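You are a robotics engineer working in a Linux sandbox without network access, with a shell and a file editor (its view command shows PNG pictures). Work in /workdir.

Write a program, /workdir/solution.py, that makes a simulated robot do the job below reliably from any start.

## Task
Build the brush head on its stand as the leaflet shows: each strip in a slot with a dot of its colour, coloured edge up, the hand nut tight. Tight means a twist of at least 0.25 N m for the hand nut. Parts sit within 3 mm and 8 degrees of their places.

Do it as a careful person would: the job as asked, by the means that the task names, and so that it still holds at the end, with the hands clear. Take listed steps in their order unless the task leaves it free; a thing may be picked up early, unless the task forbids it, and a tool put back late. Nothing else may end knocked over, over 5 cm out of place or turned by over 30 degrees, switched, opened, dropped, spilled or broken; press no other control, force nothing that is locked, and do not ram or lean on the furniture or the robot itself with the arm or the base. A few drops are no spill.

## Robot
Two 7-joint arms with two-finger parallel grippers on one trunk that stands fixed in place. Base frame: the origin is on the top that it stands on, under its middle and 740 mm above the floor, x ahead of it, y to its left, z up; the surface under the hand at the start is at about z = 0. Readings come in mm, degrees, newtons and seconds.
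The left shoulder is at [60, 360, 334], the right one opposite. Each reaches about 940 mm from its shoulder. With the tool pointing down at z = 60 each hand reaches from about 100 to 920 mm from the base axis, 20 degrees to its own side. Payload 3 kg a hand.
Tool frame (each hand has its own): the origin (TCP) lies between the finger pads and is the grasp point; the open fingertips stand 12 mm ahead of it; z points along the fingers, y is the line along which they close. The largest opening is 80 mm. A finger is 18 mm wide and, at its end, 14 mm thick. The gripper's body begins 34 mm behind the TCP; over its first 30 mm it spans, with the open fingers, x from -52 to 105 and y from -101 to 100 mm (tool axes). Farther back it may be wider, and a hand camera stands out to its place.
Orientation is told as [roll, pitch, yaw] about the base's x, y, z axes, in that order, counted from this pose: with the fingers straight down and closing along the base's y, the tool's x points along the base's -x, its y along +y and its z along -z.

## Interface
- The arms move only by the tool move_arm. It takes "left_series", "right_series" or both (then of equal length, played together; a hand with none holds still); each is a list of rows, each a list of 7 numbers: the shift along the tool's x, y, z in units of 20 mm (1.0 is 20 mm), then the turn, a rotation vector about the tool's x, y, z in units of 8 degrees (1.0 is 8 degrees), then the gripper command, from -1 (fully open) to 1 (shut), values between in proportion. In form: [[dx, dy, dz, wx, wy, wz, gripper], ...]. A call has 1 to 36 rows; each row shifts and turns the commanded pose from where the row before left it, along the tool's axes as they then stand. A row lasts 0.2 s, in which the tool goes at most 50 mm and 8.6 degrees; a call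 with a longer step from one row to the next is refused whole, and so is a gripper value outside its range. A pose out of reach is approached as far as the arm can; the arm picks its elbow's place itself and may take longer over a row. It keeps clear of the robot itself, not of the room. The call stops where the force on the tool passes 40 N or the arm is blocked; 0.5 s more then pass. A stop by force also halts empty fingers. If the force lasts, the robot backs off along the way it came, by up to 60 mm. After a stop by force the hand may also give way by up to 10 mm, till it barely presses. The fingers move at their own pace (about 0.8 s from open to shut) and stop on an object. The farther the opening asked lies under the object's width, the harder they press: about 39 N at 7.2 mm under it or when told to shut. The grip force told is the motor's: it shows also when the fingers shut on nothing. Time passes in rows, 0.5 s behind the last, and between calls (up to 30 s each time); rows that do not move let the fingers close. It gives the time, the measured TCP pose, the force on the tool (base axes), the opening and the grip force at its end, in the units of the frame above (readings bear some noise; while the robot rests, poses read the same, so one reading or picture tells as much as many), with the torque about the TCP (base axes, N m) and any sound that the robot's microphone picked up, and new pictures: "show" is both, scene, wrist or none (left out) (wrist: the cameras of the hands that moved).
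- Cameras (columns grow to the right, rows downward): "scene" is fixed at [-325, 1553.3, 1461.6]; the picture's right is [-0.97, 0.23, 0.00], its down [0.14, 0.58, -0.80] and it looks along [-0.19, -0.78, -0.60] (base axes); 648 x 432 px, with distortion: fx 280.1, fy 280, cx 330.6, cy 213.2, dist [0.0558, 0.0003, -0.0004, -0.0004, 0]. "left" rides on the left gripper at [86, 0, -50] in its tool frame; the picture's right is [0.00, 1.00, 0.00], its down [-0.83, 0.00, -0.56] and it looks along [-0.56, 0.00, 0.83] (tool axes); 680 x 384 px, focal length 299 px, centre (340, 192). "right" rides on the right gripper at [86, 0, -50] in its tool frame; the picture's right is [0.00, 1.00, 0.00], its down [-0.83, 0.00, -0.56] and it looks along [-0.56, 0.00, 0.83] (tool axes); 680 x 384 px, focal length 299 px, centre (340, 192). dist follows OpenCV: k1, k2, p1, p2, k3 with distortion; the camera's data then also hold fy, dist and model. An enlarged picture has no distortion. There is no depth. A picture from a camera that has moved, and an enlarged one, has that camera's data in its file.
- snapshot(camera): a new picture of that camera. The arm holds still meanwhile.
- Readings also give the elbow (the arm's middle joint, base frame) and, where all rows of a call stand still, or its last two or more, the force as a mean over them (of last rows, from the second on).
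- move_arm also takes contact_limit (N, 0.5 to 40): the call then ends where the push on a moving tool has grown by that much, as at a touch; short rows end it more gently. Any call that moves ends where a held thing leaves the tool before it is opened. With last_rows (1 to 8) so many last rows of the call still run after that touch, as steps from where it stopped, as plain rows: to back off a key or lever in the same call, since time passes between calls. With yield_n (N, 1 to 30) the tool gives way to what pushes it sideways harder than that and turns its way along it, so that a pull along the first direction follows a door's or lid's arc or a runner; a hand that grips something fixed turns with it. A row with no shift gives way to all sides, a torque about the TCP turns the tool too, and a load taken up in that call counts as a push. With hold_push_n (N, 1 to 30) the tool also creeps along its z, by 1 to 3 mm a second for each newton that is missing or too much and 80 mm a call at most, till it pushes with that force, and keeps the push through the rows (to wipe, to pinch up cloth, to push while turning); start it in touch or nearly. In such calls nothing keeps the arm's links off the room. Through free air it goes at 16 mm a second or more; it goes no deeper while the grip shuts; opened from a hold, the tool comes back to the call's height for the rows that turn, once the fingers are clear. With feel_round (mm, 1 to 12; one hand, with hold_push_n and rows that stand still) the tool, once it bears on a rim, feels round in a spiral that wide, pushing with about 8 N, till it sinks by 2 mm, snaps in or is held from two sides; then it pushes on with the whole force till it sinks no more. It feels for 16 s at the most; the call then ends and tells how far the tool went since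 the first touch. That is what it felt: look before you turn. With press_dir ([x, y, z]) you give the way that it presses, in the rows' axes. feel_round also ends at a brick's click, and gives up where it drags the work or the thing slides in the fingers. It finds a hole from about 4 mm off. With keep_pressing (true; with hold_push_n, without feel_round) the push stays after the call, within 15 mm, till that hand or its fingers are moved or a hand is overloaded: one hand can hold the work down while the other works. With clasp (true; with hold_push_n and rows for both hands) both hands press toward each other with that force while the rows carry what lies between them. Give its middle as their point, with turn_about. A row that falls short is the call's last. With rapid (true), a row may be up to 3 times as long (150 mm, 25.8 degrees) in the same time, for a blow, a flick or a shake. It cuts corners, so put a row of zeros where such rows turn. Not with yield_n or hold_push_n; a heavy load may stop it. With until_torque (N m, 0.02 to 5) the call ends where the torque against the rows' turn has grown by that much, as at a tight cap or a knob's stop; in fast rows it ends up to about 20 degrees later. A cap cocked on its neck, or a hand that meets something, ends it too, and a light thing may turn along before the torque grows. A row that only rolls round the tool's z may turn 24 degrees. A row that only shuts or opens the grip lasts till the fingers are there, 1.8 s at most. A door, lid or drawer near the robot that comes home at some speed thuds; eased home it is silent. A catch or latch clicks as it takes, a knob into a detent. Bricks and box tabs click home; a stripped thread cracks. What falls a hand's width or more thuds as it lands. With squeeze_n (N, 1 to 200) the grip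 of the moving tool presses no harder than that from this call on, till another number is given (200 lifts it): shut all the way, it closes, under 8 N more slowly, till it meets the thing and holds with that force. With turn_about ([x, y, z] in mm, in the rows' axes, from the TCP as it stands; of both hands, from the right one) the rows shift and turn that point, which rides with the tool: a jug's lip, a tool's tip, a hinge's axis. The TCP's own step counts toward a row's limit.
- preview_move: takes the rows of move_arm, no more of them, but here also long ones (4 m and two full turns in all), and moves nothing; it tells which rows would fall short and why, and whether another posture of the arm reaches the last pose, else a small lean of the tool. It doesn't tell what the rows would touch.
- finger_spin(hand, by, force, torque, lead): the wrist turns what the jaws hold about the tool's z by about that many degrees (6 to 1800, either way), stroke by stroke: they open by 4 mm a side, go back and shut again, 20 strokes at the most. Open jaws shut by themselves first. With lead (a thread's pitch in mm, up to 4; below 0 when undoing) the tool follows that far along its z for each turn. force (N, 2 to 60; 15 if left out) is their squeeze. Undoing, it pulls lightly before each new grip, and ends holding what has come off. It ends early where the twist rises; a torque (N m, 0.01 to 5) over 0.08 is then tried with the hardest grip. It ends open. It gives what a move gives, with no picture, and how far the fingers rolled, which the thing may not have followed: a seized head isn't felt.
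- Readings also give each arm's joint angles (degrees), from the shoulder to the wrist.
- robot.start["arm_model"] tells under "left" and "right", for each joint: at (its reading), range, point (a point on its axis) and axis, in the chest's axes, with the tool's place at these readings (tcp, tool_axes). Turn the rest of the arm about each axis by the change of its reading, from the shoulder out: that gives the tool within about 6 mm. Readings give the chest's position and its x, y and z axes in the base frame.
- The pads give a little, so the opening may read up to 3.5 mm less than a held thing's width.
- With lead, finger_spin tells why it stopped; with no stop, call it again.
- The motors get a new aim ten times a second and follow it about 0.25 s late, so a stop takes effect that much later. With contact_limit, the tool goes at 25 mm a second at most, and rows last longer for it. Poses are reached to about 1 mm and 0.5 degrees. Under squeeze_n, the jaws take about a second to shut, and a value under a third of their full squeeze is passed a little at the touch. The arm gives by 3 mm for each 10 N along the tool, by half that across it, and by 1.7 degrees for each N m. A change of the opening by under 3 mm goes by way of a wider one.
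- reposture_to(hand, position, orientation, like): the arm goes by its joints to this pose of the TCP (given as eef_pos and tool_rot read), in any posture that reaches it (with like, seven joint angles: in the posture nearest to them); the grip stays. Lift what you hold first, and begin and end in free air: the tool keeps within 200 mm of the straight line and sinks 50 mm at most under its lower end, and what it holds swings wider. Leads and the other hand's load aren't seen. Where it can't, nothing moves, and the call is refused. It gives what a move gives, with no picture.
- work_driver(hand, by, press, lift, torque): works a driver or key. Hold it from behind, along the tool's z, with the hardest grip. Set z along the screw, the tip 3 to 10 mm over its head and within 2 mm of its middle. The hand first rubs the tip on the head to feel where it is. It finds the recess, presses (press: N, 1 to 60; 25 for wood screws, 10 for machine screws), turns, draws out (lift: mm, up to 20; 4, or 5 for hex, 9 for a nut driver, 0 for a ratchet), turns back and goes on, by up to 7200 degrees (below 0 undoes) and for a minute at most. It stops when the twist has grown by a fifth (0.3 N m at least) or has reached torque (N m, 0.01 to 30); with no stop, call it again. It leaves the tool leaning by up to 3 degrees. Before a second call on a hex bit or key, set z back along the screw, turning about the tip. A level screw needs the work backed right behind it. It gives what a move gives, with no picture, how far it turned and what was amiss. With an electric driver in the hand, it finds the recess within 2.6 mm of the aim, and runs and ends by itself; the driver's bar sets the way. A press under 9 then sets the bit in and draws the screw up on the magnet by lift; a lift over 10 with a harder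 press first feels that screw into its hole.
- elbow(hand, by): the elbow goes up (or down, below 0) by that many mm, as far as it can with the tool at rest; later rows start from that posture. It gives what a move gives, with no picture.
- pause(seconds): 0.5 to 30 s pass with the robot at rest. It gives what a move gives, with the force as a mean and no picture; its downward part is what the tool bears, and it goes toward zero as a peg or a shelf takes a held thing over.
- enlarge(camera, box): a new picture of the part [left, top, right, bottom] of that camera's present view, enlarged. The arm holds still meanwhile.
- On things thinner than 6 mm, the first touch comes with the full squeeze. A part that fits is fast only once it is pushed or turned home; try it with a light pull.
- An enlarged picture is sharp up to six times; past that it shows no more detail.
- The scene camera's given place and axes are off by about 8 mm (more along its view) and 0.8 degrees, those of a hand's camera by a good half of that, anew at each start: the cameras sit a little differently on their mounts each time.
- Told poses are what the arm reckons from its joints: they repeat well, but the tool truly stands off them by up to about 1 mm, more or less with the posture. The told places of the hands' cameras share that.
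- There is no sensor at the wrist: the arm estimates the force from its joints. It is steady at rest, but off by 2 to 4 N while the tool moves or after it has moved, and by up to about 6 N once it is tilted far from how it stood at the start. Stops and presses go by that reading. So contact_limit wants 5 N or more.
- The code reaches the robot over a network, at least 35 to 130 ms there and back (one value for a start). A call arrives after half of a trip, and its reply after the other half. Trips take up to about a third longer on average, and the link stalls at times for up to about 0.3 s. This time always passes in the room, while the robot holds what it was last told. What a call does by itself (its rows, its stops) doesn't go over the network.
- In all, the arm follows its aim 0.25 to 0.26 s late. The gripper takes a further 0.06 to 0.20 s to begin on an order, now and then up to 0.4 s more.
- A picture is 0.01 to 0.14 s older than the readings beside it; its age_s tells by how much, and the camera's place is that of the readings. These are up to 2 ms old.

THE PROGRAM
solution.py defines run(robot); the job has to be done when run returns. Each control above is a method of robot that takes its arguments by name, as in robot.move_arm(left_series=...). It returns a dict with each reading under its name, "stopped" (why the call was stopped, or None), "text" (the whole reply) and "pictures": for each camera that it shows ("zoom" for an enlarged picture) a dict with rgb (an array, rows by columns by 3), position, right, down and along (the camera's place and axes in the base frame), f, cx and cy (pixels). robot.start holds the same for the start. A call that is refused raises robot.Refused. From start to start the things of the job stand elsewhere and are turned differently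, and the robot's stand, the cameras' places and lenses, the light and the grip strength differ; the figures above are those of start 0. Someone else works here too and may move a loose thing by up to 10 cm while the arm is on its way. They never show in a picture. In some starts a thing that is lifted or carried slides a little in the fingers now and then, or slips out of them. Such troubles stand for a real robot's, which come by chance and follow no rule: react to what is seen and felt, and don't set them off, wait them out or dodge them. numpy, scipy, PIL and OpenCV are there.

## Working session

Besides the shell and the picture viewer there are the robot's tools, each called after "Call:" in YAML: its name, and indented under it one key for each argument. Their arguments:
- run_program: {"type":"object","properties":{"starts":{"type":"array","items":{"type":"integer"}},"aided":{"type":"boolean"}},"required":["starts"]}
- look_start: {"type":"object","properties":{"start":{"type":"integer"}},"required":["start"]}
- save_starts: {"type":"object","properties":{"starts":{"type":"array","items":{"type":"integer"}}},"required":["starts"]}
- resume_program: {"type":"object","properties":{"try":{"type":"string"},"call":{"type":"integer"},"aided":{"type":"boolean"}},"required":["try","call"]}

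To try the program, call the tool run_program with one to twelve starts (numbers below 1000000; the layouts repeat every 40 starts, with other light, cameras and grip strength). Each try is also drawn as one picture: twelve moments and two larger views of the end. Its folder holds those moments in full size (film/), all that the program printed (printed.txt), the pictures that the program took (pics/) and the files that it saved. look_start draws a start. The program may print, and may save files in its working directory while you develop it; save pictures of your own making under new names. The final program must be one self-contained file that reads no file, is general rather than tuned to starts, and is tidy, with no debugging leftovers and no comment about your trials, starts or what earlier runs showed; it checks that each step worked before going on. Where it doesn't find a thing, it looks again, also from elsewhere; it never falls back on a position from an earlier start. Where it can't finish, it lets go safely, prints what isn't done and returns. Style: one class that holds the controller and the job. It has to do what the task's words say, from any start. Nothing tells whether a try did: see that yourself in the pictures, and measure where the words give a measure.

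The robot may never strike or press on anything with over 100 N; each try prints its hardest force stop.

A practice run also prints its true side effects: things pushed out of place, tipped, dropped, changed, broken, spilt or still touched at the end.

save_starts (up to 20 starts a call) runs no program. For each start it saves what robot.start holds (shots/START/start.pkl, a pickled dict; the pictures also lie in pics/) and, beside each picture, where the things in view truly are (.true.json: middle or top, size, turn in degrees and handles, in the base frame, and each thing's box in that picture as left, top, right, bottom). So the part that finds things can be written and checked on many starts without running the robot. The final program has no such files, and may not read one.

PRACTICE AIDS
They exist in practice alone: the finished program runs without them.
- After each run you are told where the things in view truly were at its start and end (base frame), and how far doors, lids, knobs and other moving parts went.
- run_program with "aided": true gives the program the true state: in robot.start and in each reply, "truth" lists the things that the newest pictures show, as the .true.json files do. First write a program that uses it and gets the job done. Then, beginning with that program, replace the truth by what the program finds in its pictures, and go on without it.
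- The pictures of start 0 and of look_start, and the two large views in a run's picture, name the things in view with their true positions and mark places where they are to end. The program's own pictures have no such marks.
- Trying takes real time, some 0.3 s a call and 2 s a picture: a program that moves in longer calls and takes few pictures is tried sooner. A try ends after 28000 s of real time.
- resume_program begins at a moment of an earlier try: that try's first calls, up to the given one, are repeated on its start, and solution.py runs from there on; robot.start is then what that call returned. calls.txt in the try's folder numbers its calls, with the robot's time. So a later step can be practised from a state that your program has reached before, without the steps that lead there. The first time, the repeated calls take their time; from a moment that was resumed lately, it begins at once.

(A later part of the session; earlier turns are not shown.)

```bash
cd /workdir; cat src/50_find.py
```

```text
    # ------------------------------------------------------------------ recognising things

    @staticmethod
    def hues(colours):
        """Redness, blueness and brightness on a log scale, where a colour cast is only an offset."""
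        red, green, blue = np.moveaxis(np.log(np.maximum(colours, 0) + 6), -1, 0)
        return np.stack([red - green, blue - green, (red + green + blue) / 3], -1)

    def learn_wood(self, shot):
        """Takes the bench's colour in a wide picture as that camera's reference."""
        hues = self.hues(shot.image[::4, ::4]).reshape(-1, 3)
        wooden = hues[np.hypot(hues[:, 0] - 0.14, hues[:, 1] + 0.38) < 0.2]
        if len(wooden) > 500 or shot.hand not in self.wood:
            self.wood[shot.hand] = np.median(wooden if len(wooden) else hues, 0)

    def colours(self, shot, points):
        """The picture's colours at the points; negative outside it."""
        pixels = self.project(shot, points.reshape(-1, 3)).astype(np.float32).reshape(len(points), -1, 2)
        colours = cv2.remap(shot.image, pixels[..., 0], pixels[..., 1], cv2.INTER_LINEAR, borderValue=(-1, -1, -1))
        return colours.reshape(points.shape)

    def tint(self, shot, kind, points):
        """How much the picture has the colour of this kind of thing at the points, from 0 to 1; 0 outside it."""
        return self.tint_of(shot, kind, self.colours(shot, points))

    def tint_of(self, shot, kind, colours):
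        red, blue, light = np.moveaxis(self.hues(colours) - self.wood[shot.hand], -1, 0)
        grey = ramp(blue, 0.03, 0.13) * ramp(red, 0.04, -0.01) * ramp(blue, 0.46, 0.36)
        tints = {"red": lambda: ramp(red, 0.05, 0.35) * ramp(blue, -0.12, 0.0),
                 "blue": lambda: ramp(red, -0.16, -0.27) * ramp(blue, 0.38, 0.52),
                 "stand": lambda: ramp(red, -0.1, -0.16) * ramp(blue, 0.25, 0.32) * ramp(blue, 0.56, 0.46) * ramp(light, 0.1, -0.1),
                 "ring": lambda: grey * ramp(red, -0.19, -0.14) * ramp(light, 0.05, -0.25),
                 "holder": lambda: ramp(light, -0.25, -0.6) * ramp(red, 0.25, 0.1) * ramp(blue, 0.55, 0.45),
                 "flange": lambda: ramp(blue, -0.08, -0.25) * ramp(red, 0.3, 0.22),
                 "nut": lambda: ramp(red, 0.17, 0.3) * ramp(blue, 0.03, -0.05),
                 "dot": lambda: ramp(red, 0.0, 0.15) * ramp(blue, 0.02, 0.09),
                 "hub": lambda: grey, "washer": lambda: grey * ramp(light, -0.5, -0.3),
                 "leaflet": lambda: grey * ramp(light, -0.3, 0.0)}
        return (tints[kind]() * (colours[..., 1] >= 0)).astype(np.float32)

    @staticmethod
    def level_grid(height):
        """Points over the bench, GRID mm apart."""
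        x, y = np.meshgrid(np.arange(20, 720, GRID), np.arange(-800, 1000, GRID), indexing="ij")
        return np.stack([x, y, np.full_like(x, height)], -1)

    @staticmethod
    def ring_mean(values, inner, outer):
        """The mean of a map over the ring between two radii round each of its points."""
        steps = np.arange(-(outer // GRID), outer // GRID + 1) * GRID
        radii = np.hypot(*np.meshgrid(steps, steps))
        kernel = ((radii >= inner) & (radii <= outer)).astype(np.float32)
        return cv2.filter2D(values, -1, kernel / kernel.sum(), borderType=cv2.BORDER_CONSTANT)

    @staticmethod
    def peaks(values, least, apart, most):
        """The cells of a map's local maxima, highest first."""
        size = int(apart / GRID) * 2 + 1
        smooth = cv2.GaussianBlur(values, (0, 0), 1.5)
        cells = np.argwhere((smooth >= cv2.dilate(smooth, np.ones((size, size)))) & (smooth > least))
        return [tuple(cell) for cell in cells[np.argsort(-smooth[tuple(cells.T)])][:most]]

    def spot_kit(self, shot):
        """The likeliest pose of the stand, as a dark square between the two rows of strips, with its score."""
        grid = self.level_grid(BOARD_TOP + PLATE)
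        slate = self.tint(shot, "stand", grid)
        square = self.ring_mean(slate, 28, 68) - 0.7 * self.ring_mean(slate, 92, 104)
        along = np.stack(np.meshgrid(np.arange(-55, 95, 3.0), np.arange(-20, 21, 5.0), [STRIP[2]]), -1).reshape(-1, 3)
        best = (0.0, None)
        for cell in self.peaks(square, 0.25, 40, 6):
            for yaw in np.arange(0, 360, 3.0):
                pose = shift(*grid[cell][:2], BOARD_TOP) @ turn(Z, yaw)
                rows = [self.tint(shot, colour, apply(pose, along + side * 160 * Y)).mean() for colour, side in zip(COLOURS, (1, -1))]
                around = self.tint(shot, "stand", apply(pose, self.loop(self.polygon(57, 4) + PLATE * Z, Z, 10)[:, :3])).mean()
                score = square[cell] * around * np.prod(np.minimum(rows, 0.25) / 0.25) ** 0.5
                best = max(best, (score, pose), key=lambda entry: entry[0])
        return best

    def spot_leaflet(self, shots):
        """The pose of the middle of the leaflet's lower edge, which shows as a white line behind the board."""
        across, along = np.arange(125, 260, 1.5), np.arange(-330, 331, 6.0)
        line = np.stack(np.meshgrid(across, along, [1.0], indexing="ij"), -1)[:, :, 0]
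        best = (0.0, None)
        for yaw in np.arange(-10, 10.1, 1.0):
            frame = self.board @ shift(190) @ turn(Z, yaw) @ shift(-190)
            points = apply(frame, line)
            white = np.sort([self.tint(shot, "leaflet", points) for shot in shots], 0)[-3:].mean(0)
            step = white[3:] - np.maximum.accumulate(white, 0)[:-3]
            score = cv2.blur(np.maximum(step, 0), (70, 1), borderType=cv2.BORDER_CONSTANT)
            i, k = np.unravel_index(score.argmax(), score.shape)
            best = max(best, (score[i, k], frame @ shift(across[i] + 2.25, along[k])), key=lambda entry: entry[0])
        return best[1] if best[0] > 0.3 else None

    def seed_map(self, shot, kind, grid):
        """Where the picture has the colour and the size of a part of this kind."""
        tint = self.tint(shot, kind, grid)
        if kind in COLOURS:
            return np.abs(self.ring_mean(tint, 0, 22)) ** 0.5
        if kind == "hub":
            dots = self.ring_mean(self.tint(shot, "dot", grid), 9, 17)
            return (0.25 + 0.75 * ramp(dots, 0, 0.16) * ramp(dots, 0.5, 0.35)) * ramp(self.ring_mean(tint, 0, 26), 0.1, 0.6)
        radius = ROUND[kind][0]
        return self.ring_mean(tint, radius / 3, radius) - 0.7 * self.ring_mean(tint, radius + 8, radius + 14)

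    def candidates(self, kind, shots, on_head):
        """Places where the wide pictures agree that an unknown part of this kind could lie, likeliest first."""
        height = {"hub": 56.0, "washer": 20.0, "red": 30.0, "blue": 30.0}.get(kind, 14.0)
        grid = self.level_grid(self.stand.pose[2, 3] + SHOULDER - 8 if on_head else height)
        feet = grid * [1, 1, 0] + Z
        ahead, aside, _ = np.moveaxis(apply(inv(self.board), feet), -1, 0)
        free = self.gap(feet, self.body() + [self.leaflet_solid()]) > (17 if kind == "hub" else -12)
        free &= self.gap(feet, [self.plate()]) < 25 if on_head else (ahead < 265) & (np.abs(aside) < 520)
        maps = [self.seed_map(shot, kind, grid) * free for shot in shots]
        cells = self.peaks(np.max(maps, 0), 0.2, 16, 60)
        if not cells:
            return []
        rows, columns = np.array(cells).T
        screens = self.body() + self.things()
        seen = np.array([self.in_view(shot, grid[rows, columns], screens) for shot in shots])
        scores = np.array([cv2.dilate(one, np.ones((11, 11)))[rows, columns] for one in maps])
        rating = (scores * seen).sum(0) / (seen.sum(0) + 0.5)
        return [(rating[i], grid[cells[i]]) for i in np.flatnonzero(rating > 0.12)]

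    def edge_maps(self, shot, point, half):
        """The picture on a grid of 1 mm round the point, and for eight directions how clearly an edge lies across them."""
        scale = shot.f / apply(inv(self.camera(shot)), point[None])[0, 2]
        middle = self.project(shot, point)[0]
        smooth = cv2.GaussianBlur(shot.image, (0, 0), 0.45 * scale) if scale > 1.5 else shot.image
        to_picture = np.column_stack([scale * np.eye(2), middle - scale * half])
        patch = cv2.warpAffine(smooth, to_picture, (2 * half + 1,) * 2, borderMode=cv2.BORDER_REPLICATE,
                               flags=cv2.INTER_LINEAR | cv2.WARP_INVERSE_MAP)
        dx, dy = (cv2.Sobel(np.log(25 + patch), -1, *order) / 8 for order in ((1, 0), (0, 1)))
        even, odd, total = (dx * dx - dy * dy).sum(2), 2 * (dx * dy).sum(2), (dx * dx + dy * dy).sum(2)
        maps = [np.maximum(even * np.cos(angle) + odd * np.sin(angle), 0) / (total + 0.006)
                for angle in np.arange(8) * np.pi / 4]
        return patch, [cv2.GaussianBlur(one.astype(np.float32), (0, 0), 0.7) for one in maps], middle, scale

    def paint(self, shot, kind, pose):
        """Points on the visible faces of a part: those in the colour of its kind, and those on a strip's dark holder."""
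        sight = unit((inv(pose) @ self.camera(shot))[:3, 3])
        if kind in COLOURS:
            _, y, z = np.sign(sight) * STRIP / 2
            lines = [(y, height) for height in (-20, -7, 7, 20)] * int(abs(sight[1]) > 0.2)
            lines += [(across, z) for across in (-2, 2)] * int(abs(sight[2]) > 0.2 or not lines)
            return [apply(pose, np.array([[x, *line] for x in along for line in lines], float))
                    for along in ((-6, 2, 10, 18, 26), (-27, -24))]
        radius, height = ROUND[kind]
        face = self.polygon((radius + BORE[kind]) / 2, 16) + np.sign(sight[2]) * height / 2 * Z
        side = np.outer([-0.3, 0, 0.3], height * Z) + radius * unit(sight * [1, 1, 0])
        return [apply(pose, face if abs(sight[2]) > 0.3 else side)]

    def rank_poses(self, shot, kind, poses, slack):
        """Shifts each pose across the view, by slack mm at most, onto the picture's edges and colours; best first."""
        half = (130 if kind == "stand" else 75) + slack
        patch, maps, middle, scale = self.edge_maps(shot, np.mean(poses, 0)[:3, 3], half)
        tints = [] if kind in ("stand", "hub") else [self.tint_of(shot, name, patch) for name in (kind, "holder")]
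        windows = np.lib.stride_tricks.sliding_window_view(np.array(maps + tints), (2 * slack + 1,) * 2, (1, 2))

        def mean_at(layers, pixels):
            cells = np.clip(np.round((pixels - middle) / scale).astype(int) + half - slack, 0, windows.shape[1] - 1)
            return windows[layers, cells[:, 1], cells[:, 0]].mean(0)

        camera, ranked = self.camera(shot), []
        for pose in poses:
            rows = self.facing(shot, kind, pose)
            pixels, normals, _ = self.trace(shot, pose, rows[::1 + len(rows) // 160])
            scores = mean_at(np.round(np.arctan2(normals[:, 1], normals[:, 0]) * 8 / np.pi).astype(int) % 8, pixels)
            for layer, points in enumerate(self.paint(shot, kind, pose) if tints else (), 8):
                scores *= 0.4 + mean_at(layer, self.project(shot, points))
            down, right = np.array(np.unravel_index(scores.argmax(), scores.shape)) - slack
            ranked.append((scores.max() * len(rows) ** 0.2, shift(*camera[:3, :3] @ [right, down, 0]) @ pose))
        return sorted(ranked, key=lambda entry: -entry[0])

    def floor_at(self, point):
        """The height of the bench, the board, the washer's post, the stand's plate or the head under the point."""
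        floors = self.ground() + [self.post()] + [solid for part in self.built for solid in self.part_solids(part.kind, part.pose)]
        tops = [(solid.pose[2, 3] + solid.half[2], solid) for solid in floors]
        return max(top for top, solid in tops if top < max(point[2], 31) and (
            self.gap(np.array([[*point[:2], top - 1]]), [solid])[0] < (25 if top > 100 else 0)))

    def resting_turns(self, kind):
        """The ways in which a part can be turned when it lies or leans somewhere."""
        if kind in COLOURS:
            leans = [(pitch, roll) for pitch in (0, 20, -20, 42, -42) for roll in (0, 14, -14, 32, -32, 52, -52, 72, -72, 90)]
            return [turn(Z, heading) @ turn(Y, pitch) @ turn(X, roll)
                    for pitch, roll in leans + [(90, 0), (-90, 0)] for heading in range(0, 360, 10 if pitch else 8)]
        return [turn(Z, heading) @ turn(Y, tilt) @ turn(Z, spin) for tilt in range(0, 181 if kind == "nut" else 91, 15)
                for heading in np.linspace(0, 360, max(1, round(24 * np.sin(np.radians(tilt)))), endpoint=False)
                for spin in {"hub": range(0, 45, 9), "nut": range(0, 45, 15)}.get(kind, [0])]

    @staticmethod
    def drop_of(kind, pose):
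        """How far the lowest point of a part lies under its middle."""
        if kind in COLOURS:
            return np.abs(pose[2, :3]) @ STRIP / 2
        return ROUND[kind][0] * np.hypot(*pose[2, :2]) + ROUND[kind][1] / 2 * abs(pose[2, 2])

    def is_known(self, kind, pose):
        return any(part.kind == kind and part is not self.held and np.linalg.norm(part.pose[:3, 3] - pose[:3, 3]) < 7
                   for part in self.loose + self.built)

    def best_fit(self, shot, kind, poses, slack, sigma):
        """Refines and fits the few distinct poses that lie best on the picture, and gives the best of these fits."""
        ranked = [(score * (1.12 if np.abs(pose[2, :3]).max() > 0.999 else 1.0), pose)
                  for score, pose in self.rank_poses(shot, kind, poses, slack) if not self.is_known(kind, pose)]
        axes, spins = (slice(0, 3), (0, 4, -4)) if kind in COLOURS else (slice(2, 3), (0,))
        tweaks = [turn(np.array([x, y, z]), 1) for x in (0, 6, -6) for y in (0, 6, -6) for z in spins]
        fits, tried = [estimate(poses[0], sigma, kind)], []
        for _, pose in sorted(ranked, key=lambda entry: -entry[0])[:80]:
            if len(tried) < 8 and all((pose[:3, axes] * other[:3, axes]).sum(0).min() < 0.975 for other in tried):
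                tried.append(pose)
                fits.append(estimate(self.rank_poses(shot, kind, pose @ tweaks, 3)[0][1], sigma, kind))
                self.fit([shot], fits[-1:], (3, 2, 1.2, 0.7))
        return max(fits, key=lambda part: part.seen ** 0.5 * (part.share - 0.5) * (not self.is_known(kind, part.pose)))

    def recognise(self, shot, kind, point):
        """The part of this kind that lies toward the point, or None if the picture shows none."""
        pixel, floor, poses = self.project(shot, point), self.floor_at(point), []
        for pose in self.resting_turns(kind):
            mark = 6 * pose[:3, 0] if kind in COLOURS else pose[:3, 2] * 25 * (kind == "hub" and pose[2, 2] > 0.4)
            rest = floor if np.abs(pose[2, :3]).max() > 0.99 or kind in COLOURS else max(0.0, floor - BOARD_TOP)
            poses.append(shift(*self.cast(shot, pixel, rest + self.drop_of(kind, pose) + mark[2])[0] - mark) @ pose)
        part = self.best_fit(shot, kind, poses, 20, (6, 6, 6, 12, 12, 12))
        self.lay_flat(shot, part)
        self.turn_right_way(shot, part)
        return part if self.is_seen(shot, part) else None

    def turn_right_way(self, shot, part):
        """Settles what the outline leaves open: a strip's coloured edge, and the face and the turn of the hub's dots."""
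        facing = unit((inv(part.pose) @ self.camera(shot))[:3, 3])[2]
        top_seen = facing > 0
        if part.kind in COLOURS:
            spots = apply(part.pose, np.array([[x, y, np.sign(facing) * STRIP[2] / 2] for x in (-25.5, -13) for y in (-1.5, 1.5)]))
            if abs(facing) > 0.2 and self.in_view(shot, spots, self.things([part])).all():
                hues = self.hues(self.colours(shot, spots))
                top_seen = np.linalg.norm(hues[:2, :2].mean(0) - hues[2:, :2].mean(0)) > (0.18 if top_seen else 0.3)
        elif part.kind == "hub":
            if abs(facing) > 0.35:
                top_seen = abs(self.dot_contrast(shot, part.pose)) > 0.35
        elif part.kind != "nut":
            top_seen = (facing > 0) == (part.pose[2, 2] >= 0)
        if top_seen != (facing > 0):
            part.pose = part.prior = part.pose @ turn(X, 180)
        if part.kind == "hub" and top_seen and self.dot_contrast(shot, part.pose) < 0:
            part.pose = part.prior = part.pose @ turn(Z, 45)

    def dot_contrast(self, shot, pose):
        """How much redder the dots on the hub's x and y axes are than those between them, on its visible face."""
        face = ROUND["hub"][1] / 2 * np.sign((inv(pose) @ self.camera(shot))[2, 3])
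        dots = np.array([(pose @ turn(Z, angle) @ shift(DOT_RADIUS, 0, face))[:3, 3] for angle in range(0, 360, 45)])
        hues = self.hues(self.colours(shot, dots))
        return (hues[::2] - hues[1::2]).mean(0) @ [1, -1, 0]

    def lay_flat(self, shot, part):
        """Sets a part that nearly rests on a face flat on its floor, if the picture bears that out."""
        up = 2 if part.kind in ROUND else np.abs(part.pose[2, :3]).argmax()
        axis, floor = part.pose[:3, up] * np.sign(part.pose[2, up]), self.floor_at(part.pose[:3, 3])
        tilt = np.degrees(np.arccos(min(axis[2], 1.0)))
        level = turn(unit(np.cross(axis, Z)), tilt) @ shift(*-part.pose[:3, 3]) @ part.pose
        half = self.drop_of(part.kind, level)
        if tilt > (15 if part.kind in COLOURS else 30) or abs(floor + half - part.pose[2, 3]) > 12:
            return
        top = self.cast(shot, self.project(shot, part.pose[:3, 3] + half * axis), floor + 2 * half)[0]
        sigma = np.where(np.arange(3) == up, [[0.4], [8]], [[4], [0.1]]).ravel()
        sigma[3] = 3 if part.kind in COLOURS and up == 2 else sigma[3]
        flat = estimate(shift(*top - half * Z) @ level, sigma, part.kind)
        self.fit([shot], [flat], (2, 1.2, 0.7))
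        if flat.share > part.share - (0.08 if tilt < 11 or floor == POST_TOP else 0.02):
            part.pose, part.share, part.seen = flat.pose, flat.share, flat.seen

    def is_seen(self, shot, part):
        """Whether enough of a fitted part's outline was found, with the right colour in it."""
        sideways = part.kind == "hub" and part.pose[2, 2] < 0.5
        return (part.seen >= 40 and part.share > (0.62 if part.kind in COLOURS or sideways else 0.7)
                and (sideways or self.likeness(shot, part.kind, part.pose) > (0.3 if part.share < 0.85 else 0.1)))

    def likeness(self, shot, kind, pose):
        """How well the visible faces of a part in this pose have the colour of its kind."""
        if kind == "hub":
            return abs(self.dot_contrast(shot, pose))
        return self.tint(shot, kind, self.paint(shot, kind, pose)[0]).mean()

    def sees(self, hand, point):
        """Whether the hand's camera now looks down at the point from near enough."""
        shot = Record(hand=hand, image=np.empty(self.frame), told=self.tcp(hand) @ self.mount[hand], tool=self.tcp(hand),
                      wobble=estimate(np.eye(4), WOBBLE), f=self.focal, centre=np.array(self.frame[::-1]) / 2,
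                      opening=self.now[hand + "_opening"])
        sight = self.camera(shot)[:3, 3] - point
        around = point + np.vstack([self.polygon(40, 8), 30 * Z])
        return np.linalg.norm(sight) < 380 and unit(sight)[2] > 0.88 and self.in_view(shot, around, self.things(self.loose)).all()

    def examine(self, kind, point):
        """Takes a close look at the point; adds and gives the part of this kind that lies there, if it is new."""
        hand = next((hand for hand in HANDS if hand not in self.parked and self.sees(hand, point)), None)
        hand = hand or self.go_look(HANDS, point, 290)
        part = hand and self.recognise(self.close_shot(hand, point, 55), kind, point)
        if not part or self.is_known(kind, part.pose):
            return None
        self.loose = [other for other in self.loose if np.linalg.norm(other.pose[:3, 3] - part.pose[:3, 3]) > 7] + [part]
        return part

    def look_at_neighbours(self, part):
        """Measures the parts again that a fallen part may have pushed."""
        for other in list(self.loose):
            if other is not part and np.linalg.norm(other.pose[:3, 3] - part.pose[:3, 3]) < 65:
                self.forget(other)
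                if not self.examine(other.kind, other.pose[:3, 3]):
                    self.loose.append(other)

    def loose_parts(self, kind):
        return [part for part in self.loose if part.kind == kind]

    def look_for(self, kind, shots, count, most=4):
        """Examines the likeliest places in the pictures till count loose parts of the kind are known."""
        places = self.candidates(kind, shots, False) + (self.candidates(kind, shots, True) if len(self.built) > 2 else [])
        for _, point in sorted(places, key=lambda place: -place[0]):
            if len(self.loose_parts(kind)) >= count or most == 0:
                break
            if self.gap(point[None], self.things())[0] > 0:
                most -= 1
                self.examine(kind, point)
        return len(self.loose_parts(kind)) >= count

    def wide_look(self, hands, target, distance, slant=0.0, yaw=0.0):
        """A wide picture of the target in a list, which is empty if no hand gets there."""
        hand = self.go_look(hands, np.asarray(target, float), distance, slant, yaw)
        if hand is None:
            return []
        shot = self.wide_shot(hand)
        self.learn_wood(shot)
        return [shot]

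    def search(self, kind, count, near, rounds=3):
        """Looks round the point, then over the whole bench, till count loose parts of the kind are known."""
        places = [(-60, 200), (-60, -200), (-150, 0), (90, 0), (40, 330), (40, -330), (-170, 250), (-170, -250)]
        places = apply(self.board, np.array([[x, y, 0.0] for x, y in places]))
        views = [[(near * [1, 1, 0], 400, 0, 0), (near * [1, 1, 0], 330, 20, 70), (near * [1, 1, 0], 330, 20, -70)],
                 [(place, 380, 0, 0) for place in places], [(place, 330, 25, 70) for place in places]]
        for view in sum(views[:rounds], []):
            shots = self.wide_look(HANDS, *view)
            if shots and self.look_for(kind, shots, count, 3):
                self.look_at_neighbours(self.loose[-1])
                return True
        return False
```

```bash
cd /workdir; cat src/60_grasp.py
```

```text
    # ------------------------------------------------------------------ planning grips

    @staticmethod
    def pinch_line(kind, in_hand):
        """The line of a part, in its own axes, that the pads turn onto their closing line."""
        closing = in_hand[1, :3]
        if kind in COLOURS or abs(closing[2]) > 0.7:
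            return np.sign(closing) * np.eye(3)[np.abs(closing).argmax()]
        return unit(closing * [1, 1, 0])

    def width_in(self, kind, in_hand):
        """The width of a part between the fingers."""
        line = self.pinch_line(kind, in_hand)
        if kind in COLOURS:
            return np.abs(line) @ STRIP
        return ROUND[kind][1] if line[2] else 37.0 if kind == "nut" else 2 * ROUND[kind][0]

    def settled(self, kind, in_hand):
        """The pose that a part takes once the pads have squared and centred it."""
        pose = in_hand @ turn(np.cross(self.pinch_line(kind, in_hand), in_hand[1, :3]), np.degrees(1))
        pose[1, 3] = 0.0
        return pose

    def stances(self, part):
        """The ways to pinch a part: frames with y on the closing line and z upward, with half the height that the pads meet."""
        kind, pose = part.kind, part.pose
        if kind in COLOURS:
            turns = [turn(angles, 1) for angles in Rotation.create_group("O").as_rotvec(degrees=True)]
            found = [(pose @ shift(2 * abs(one[1, 1])) @ one, np.abs(one[:3, 2]) @ STRIP / 2) for one in turns]
        else:
            radius, height = ROUND[kind]
            uphill = pose @ turn(Z, np.degrees(np.arctan2(pose[2, 1], pose[2, 0])) * (tilt_of(pose) > 1))
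            spins = [pose @ turn(Z, spin) for spin in range(0, 360, 45)] if kind == "nut" else [
                uphill @ turn(Z, spin) for spin in range(0, 360, 15)]
            found = [(frame @ turn(Y, 90 * k), height / 2 * (k % 2 == 0)) for frame in spins for k in range(4)]
            found += [(uphill @ turn(Y, 90) @ turn(Z, spin), radius) for spin in (90, -90)]
        return [(frame, half) for frame, half in found if frame[2, 2] > 0.6]

    def grips(self, part, stances, pitches, rolls=(0,), short=0.0):
        """Tool poses that pinch a part near its top, or so many mm short of it, in the stances; each with a cost."""
        grips = []
        for pitch in pitches:
            reach = 12 * np.cos(np.radians(pitch)) + 9 * abs(np.sin(np.radians(pitch)))
            for roll in rolls:
                hold = turn(Y, pitch) @ turn(X, roll) @ DOWN
                for frame, half in stances:
                    lean = 180 - tilt_of(frame @ hold)
                    cost = 0.2 * abs(pitch) + 0.12 * lean + 1.2 * abs(roll)
                    grips += [(frame @ shift(short * np.sign(pitch), 0, half - overlap + reach) @ hold, cost + 2.5 * rank)
                              for rank, overlap in enumerate(OVERLAPS[part.kind]) if lean < MOST_LEAN + 8]
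        return grips

    def plan_pick(self, hand, part, grips):
        """Ways to a grip: down from the carrying height to a pose with a view of the part, and on along the fingers."""
        paths, costs = [], []
        for tool, cost in grips:
            view = tool @ shift(z=-75)
            lift = max(CARRY_HEIGHT - view[2, 3], 1.0)
            starts = [shift(z=lift) @ view] + [view @ shift(z=lift / tool[2, 2])] * int(tool[2, 2] > -0.98)
            paths += [[start, view, tool] for start in starts]
            costs += [cost] * len(starts)
        if not paths:
            return []
        opening = min(self.width_in(part.kind, inv(grips[0][0]) @ part.pose) + 13, 80)
        ways = self.plan(hand, paths, costs, opening, part, 2)
        for way in ways:
            way.opening, way.in_hand = opening, inv(way.path[-1]) @ part.pose
        return ways

    def seats(self, kind):
        """The poses in which the next part of this kind may end on the stand."""
        if kind in COLOURS:
            hub = next(part for part in self.built if part.kind == "hub")
            slots = [hub.pose @ turn(Z, 90 * k + 45 * COLOURS.index(kind)) @ shift(SLOT_RADIUS, 0, -0.25) for k in range(4)]
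            return [slot for slot in slots if all(np.linalg.norm(slot[:3, 3] - part.pose[:3, 3]) > 15 for part in self.built)]
        below = COLLAR + sum(ROUND[part.kind][1] for part in self.built if part.kind in ROUND)
        return [self.stand.pose @ shift(z=below + ROUND[kind][1] / 2) @ turn(Z, yaw)
                for yaw in range(0, 360, 90 if kind == "hub" else 30)]

    def release_pose(self, kind, seat, in_hand):
        """The tool's pose when the part is as far down toward its seat as the hand can take it."""
        tool = seat @ inv(in_hand)
        if kind in COLOURS:
            return tool
        if kind == "nut":
            return shift(z=4) @ tool
        fingertips = apply(tool, self.finger_points(0))[:, 2].min()
        return shift(z=max(self.stand.pose[2, 3] + TIP - 30.5 - tool[2, 3], seat[2, 3] - ROUND[kind][1] / 2 + 2.5 - fingertips, 1)) @ tool

    def mount_path(self, kind, seat, in_hand):
        """The poses from which the hand looks at the stand, hovers over the seat, and lets go."""
        last = self.release_pose(kind, seat, in_hand)
        tip = self.stand.pose[2, 3] + TIP
        lowest = self.part_points(kind, last @ in_hand)[:, 2].min()
        over = shift(z=max(tip + (28 if kind in COLOURS else 45) - lowest, tip + 72 - last[2, 3])) @ last
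        eye = (over @ self.mount["left"])[:3, 3]
        target = self.stand.pose[:3, 3] + (SHOULDER - 22 if kind in COLOURS else TIP) * Z
        sight = over[:3, :3] @ np.array([-np.sin(np.radians(22)), 0, np.cos(np.radians(22))])
        return [shift(*(target - eye - sight * (target - eye)[2] / sight[2])) @ over, over, last]

    def plan_mount(self, hand, kind, in_hand):
        """Ways to the stand with the part in the hand; the index of a way is that of its seat."""
        if 180 - tilt_of(in_hand) > MOST_PITCH[kind]:
            return []
        paths = [self.mount_path(kind, seat, in_hand) for seat in self.seats(kind)]
        return self.plan(hand, paths, np.zeros(len(paths)), self.width_in(kind, in_hand) + 6, enough=2)

    def plan_fetch(self, part):
        """Ways to pick the part up with a grip that also serves to mount it."""
        strip, ways = part.kind in COLOURS, []
        stances = [(frame, half) for frame, half in self.stances(part) if frame[:3, 2] @ part.pose[:3, 2] > 0.9]
        groups = [(stances, 0.0)]
        if strip:
            groups = [([stance for stance in stances if side * stance[0][:3, 0] @ part.pose[:3, 0] > 0.9], 3.0 - 3 * side) for side in (1, -1)]
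        for pitch in (0, 12, -12, 20, -20, 32, -32):
            for stances, penalty in groups:
                if abs(pitch) > MOST_PITCH[part.kind] - 3 or (ways and min(way.cost for way in ways) < 0.3 * abs(pitch) + penalty + 14):
                    continue
                for hand in HANDS:
                    picks = self.plan_pick(hand, part, self.grips(part, stances, [pitch], (0, 5, -5, 10, -10) if strip else (0,)))
                    mounts = picks and self.plan_mount(hand, part.kind, self.settled(part.kind, picks[0].in_hand))
                    for way in picks if mounts else ():
                        way.cost += penalty + mounts[0].cost
                        ways.append(way)
        return sorted(ways, key=lambda way: way.cost)

    def slants(self, kind, in_hand):
        """The tool's slants for putting a part down so that it stays or falls upright, else on another face, with their costs."""
        line = self.pinch_line(kind, in_hand)
        if line[2] and kind not in COLOURS:
            return [(slant, 45 + 0.1 * abs(slant)) for slant in (0, 20, -20)]
        up = in_hand[:3, 1 if line[2] else 2]
        pitch = np.degrees(np.arctan2(up[0], -up[2]))
        period = 180 if kind in ("ring", "flange", "washer") or line[2] else 360
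        spare = (0,) if kind in COLOURS else (0, 10, -10, 20, -20) if kind == "hub" else (0, 15, -15, 30, -30, 42, -42)
        options = [(wrap(pitch + lean, period), 0.35 * abs(lean) + 45 * abs(line[2])) for lean in spare]
        if period == 360:
            options += [(wrap(pitch + lean), 20 + 0.25 * abs(lean)) for lean in (90, -90, 180)]
        return [(slant, cost + 0.1 * abs(slant)) for slant, cost in options if abs(slant) <= MOST_LEAN]

    def free_spots(self, part):
        """Level places on the board or before it where there is room to grip the part, with their costs."""
        places = [(x, y, height) for x, height in ((-88, BOARD_TOP), (-175, 0)) for y in range(-240, 241, 30)]
        spots = apply(self.board, np.array(places + [(x, y, BOARD_TOP) for x in (-40, 0, 40) for y in (-244, 244)], float))
        room = self.gap(spots + 4 * Z, self.fixtures() + self.things([part]) + [self.plate()] + self.body())
        room -= 38 if part.kind in COLOURS else ROUND[part.kind][0]
        away = np.array([np.linalg.norm(spots[:, :2] - self.arm[hand].shoulder[:2], axis=1) for hand in HANDS])
        handy = [(away[i] > 310) & (away[i] < 700) & (away[1 - i] > 235) for i, hand in enumerate(HANDS) if hand in self.builders]
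        good = np.any(handy, 0) & (room > 8) & (np.linalg.norm(spots[:, :2] - self.stand.pose[:2, 3], axis=1) > 135)
        return [(spot, 0.3 * max(40 - gap, 0)) for spot, gap in zip(spots[good], room[good])]

    def plan_set_down(self, hand, part, in_hand):
        """Ways to put a part on a free spot."""
        opening = min(self.width_in(part.kind, in_hand) + 11, 80)
        paths, costs, spots = [], [], self.free_spots(part)
        for slant, price in self.slants(part.kind, in_hand):
            tool = turn(Y, slant) @ DOWN
            height = max(0.3 + self.drop_of(part.kind, tool @ in_hand) - (tool @ in_hand)[2, 3],
                         1.6 - apply(tool, self.finger_points(opening))[:, 2].min())
            for yaw in range(0, 360, 30):
                last = shift(z=height) @ turn(Z, yaw) @ shift(*-(tool @ in_hand)[:2, 3]) @ tool
                near, lift = shift(z=55) @ last, CARRY_HEIGHT - 55 - height
                for start in [shift(z=lift) @ near] + [near @ shift(z=lift / last[2, 2])] * int(abs(slant) > 12):
                    paths += [shift(*spot) @ np.array([start, near, last]) for spot, _ in spots]
                    costs += [cost + price for _, cost in spots]
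        return self.plan(hand, paths, costs, opening, part, 2) if paths else []

    def plan_shift(self, part):
        """Ways to pick the part up with any grip from which it can be set down better; by the fingertips if need be."""
        rolls = (0, 8, -8) if part.kind in COLOURS + ("ring",) else (0,)
        pitches = [side * pitch for pitch in (0, 15, 27, 38, 46, 56) for side in (1, -1)][1:]
        for short in (0, 6, 11, 15):
            groups, ways = {}, []
            for tool, cost in self.grips(part, self.stances(part), pitches, rolls, short):
                in_hand = self.settled(part.kind, inv(tool) @ part.pose)
                price = min((price for _, price in self.slants(part.kind, in_hand)), default=None)
                if price is not None:
                    groups.setdefault(self.width_in(part.kind, in_hand), []).append((tool, cost + price))
            for grips in groups.values():
                ways += [way for hand in HANDS for way in self.plan_pick(hand, part, grips)
                         if self.plan_set_down(hand, part, self.settled(part.kind, way.in_hand))]
            if ways:
                break
        return sorted(ways, key=lambda way: way.cost)

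    # ------------------------------------------------------------------ handling parts

    def forget(self, part):
        self.loose = [other for other in self.loose if other is not part]
        self.last_seen = part.pose[:3, 3]

    def look_again(self, hand, part):
        """Measures a loose part from close by; tells whether it is still there."""
        shot = self.close_shot(hand, part.pose[:3, 3], 50 if part.kind in COLOURS + ("hub",) else 42)
        fresh = estimate(part.pose, (3, 3, 2, 5, 5, 6), part.kind)
        self.forget(part)
        self.fit([shot], [fresh], (3.5, 2, 1.2, 0.7))
        self.lay_flat(shot, fresh)
        if fresh.share > 0.8 and self.is_seen(shot, fresh):
            self.turn_right_way(shot, fresh)
        else:
            fresh = self.recognise(shot, part.kind, part.pose[:3, 3] + (20 * Z if part.kind == "hub" else 0))
        if fresh is not None:
            part.pose = fresh.pose
            self.loose.append(part)
        return fresh is not None

    def holds(self):
        """Whether a part is still between the fingers; if it has gone, it is taken to be somewhere below."""
        part = self.held
        if part is None:
            return False
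        if "thud" in self.now["text"]:
            self.settle(part.hand)
        if abs(self.now[part.hand + "_opening"] - self.width_in(part.kind, part.in_hand) + 1) < 5.5:
            return True
        part.pose, self.held = self.tcp(part.hand) @ part.in_hand, None
        self.forget(part)
        self.set_jaws(part.hand, min(self.width_in(part.kind, part.in_hand) + 11, 80))
        return False

    def corrected_grip(self, part, way, planned):
        """The planned grip moved to where the part now shows, or None if the grip needs a new plan."""
        moved = part.pose[:3, 3] - planned[:3, 3]
        axis, was = part.pose[:3, 2], planned[:3, 2]
        if part.kind in ("ring", "flange", "washer"):
            axis = axis * np.sign(axis @ was)
        grip = shift(*moved) @ way.path[-1]
        if part.kind in COLOURS + ("nut",):
            grip = part.pose @ inv(way.in_hand)
        swivel = Rotation.from_matrix((inv(way.path[-1]) @ grip)[:3, :3]).magnitude()
        if np.linalg.norm(moved) > 8 or axis @ was < 0.992 or swivel > 0.15:
            return None
        options = [shift(z=lift) @ grip for lift in (0, 0.5, 1, 1.5, 2)]
        return next((option for option in options if np.isfinite(self.hand_cost(way.hand, option, way.opening, part, 1.0))), None)

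    def pick(self, part, way):
        """Follows a planned way to the part and lifts it; tells whether the part is in the hand."""
        hand, planned = way.hand, part.pose
        self.set_jaws(hand, way.opening)
        if not (self.enter(way) and self.move(hand, way.path[1])):
            return False
        self.settle(hand)
        grip = self.corrected_grip(part, way, planned) if self.look_again(hand, part) else None
        if grip is None:
            return False
        near = grip @ shift(z=-(24 + OVERLAPS[part.kind][0]))
        if self.move(hand, near, 20) and self.move(hand, grip, 4, contact_limit=10):
            part.hand, part.in_hand = hand, self.settled(part.kind, inv(self.tcp(hand)) @ part.pose)
            if part.kind == "nut" and np.linalg.norm(part.pose[:2, 3] - self.stand.pose[:2, 3]) < 6:
                self.spin(hand, -1, 2 * TIGHT)
            self.set_jaws(hand, 0)
            self.held, lifted = part, shift(z=36) @ self.aim[hand]
            lifted = lifted if self.in_reach(hand, [lifted]) else self.aim[hand] @ shift(z=-45)
            if self.holds() and self.move(hand, lifted, 5, contact_limit=16):
                self.rise(hand)
                return self.holds()
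            if self.holds():
                self.let_go()
        if any(part is other for other in self.loose):
            self.setbacks.append((hand, way.path[-1]))
        self.move(hand, self.aim[hand] @ shift(z=-40), 12)
        return False

    def look_in_hand(self):
        """Measures how the part sits between the fingers; tells whether that worked."""
        part, hand = self.held, self.held.hand
        tool = self.tcp(hand)
        shot = self.close_shot(hand, (tool @ part.in_hand)[:3, 3], {"hub": 44, "red": 42, "blue": 42, "flange": 30}.get(part.kind, 26))
        fresh = estimate(tool @ part.in_hand, (2, 2, 2, 4, 4, 4), part.kind)
        self.fit([shot], [fresh], (2.5, 1.5, 0.8, 0.5))
        if fresh.share < 0.85:
            poses = [tool @ shift(z=depth) @ turn(Y, pitch) @ part.in_hand @ turn(Z, spin)
                     for depth in (-4, 0, 4, 8) for pitch in range(-40, 41, 8)
                     for spin in {"hub": (-9, 0, 9), "nut": (-15, 0, 15)}.get(part.kind, [0])]
            other = self.best_fit(shot, part.kind, poses, 8, (3, 3, 3, 6, 6, 6))
            fresh = other if other.seen ** 0.5 * (other.share - 0.52) > fresh.seen ** 0.5 * (fresh.share - 0.5) else fresh
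        if fresh.share < 0.5 or fresh.seen < 22:
            return False
        if part.kind in COLOURS + ("hub",) and fresh.share > 0.75:
            self.turn_right_way(shot, fresh)
        part.in_hand = inv(tool) @ fresh.pose
        return True

    def let_go(self):
        """Opens the fingers and notes where the part was left."""
        part, self.held = self.held, None
        part.pose = self.tcp(part.hand) @ part.in_hand
        self.forget(part)
        self.set_jaws(part.hand, self.width_in(part.kind, part.in_hand) + (7 if part.kind in COLOURS else 11))

    def set_down(self):
        """Puts the part in the hand on a free spot and looks how it lies there."""
        part, hand = self.held, self.held.hand
        for attempt in range(8):
            ways = self.plan_set_down(hand, part, part.in_hand) if self.holds() else []
            if not ways or not (self.enter(ways[0]) and self.move(hand, ways[0].path[1], 25)) or not self.holds():
                continue
            start, near, last = ways[0].path
            self.settle(hand)
            before = part.in_hand
            if self.holds() and self.look_in_hand() and part.in_hand[:3, 2] @ before[:3, 2] < 0.995 and attempt < 4:
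                continue
            if self.move(hand, shift(z=16) @ last, 10, contact_limit=8):
                self.move(hand, last, 2, contact_limit=6)
            if self.holds() and (self.tcp(hand)[2, 3] < last[2, 3] + 9 or attempt == 7):
                self.let_go()
                self.move(hand, self.aim[hand] @ shift(z=-35), 8)
                self.move(hand, start)
                self.examine(part.kind, part.pose[:3, 3] + (20 * Z if part.kind == "hub" else 0))
                return
            self.setbacks += [(hand, last @ turn(Z, yaw)) for yaw in range(0, 360, 30)]
            self.move(hand, near, 15)
        if self.holds():
            raise RuntimeError(f"found no place to put the {NAMES[part.kind]} down")

    def shift_part(self, part):
        """Brings a part that lies awkwardly to a place where it lies better."""
        ways = self.plan_shift(part)
        if not ways:
            self.forget(part)
        elif self.pick(part, ways[0]):
            self.look_in_hand()
            self.set_down()
```

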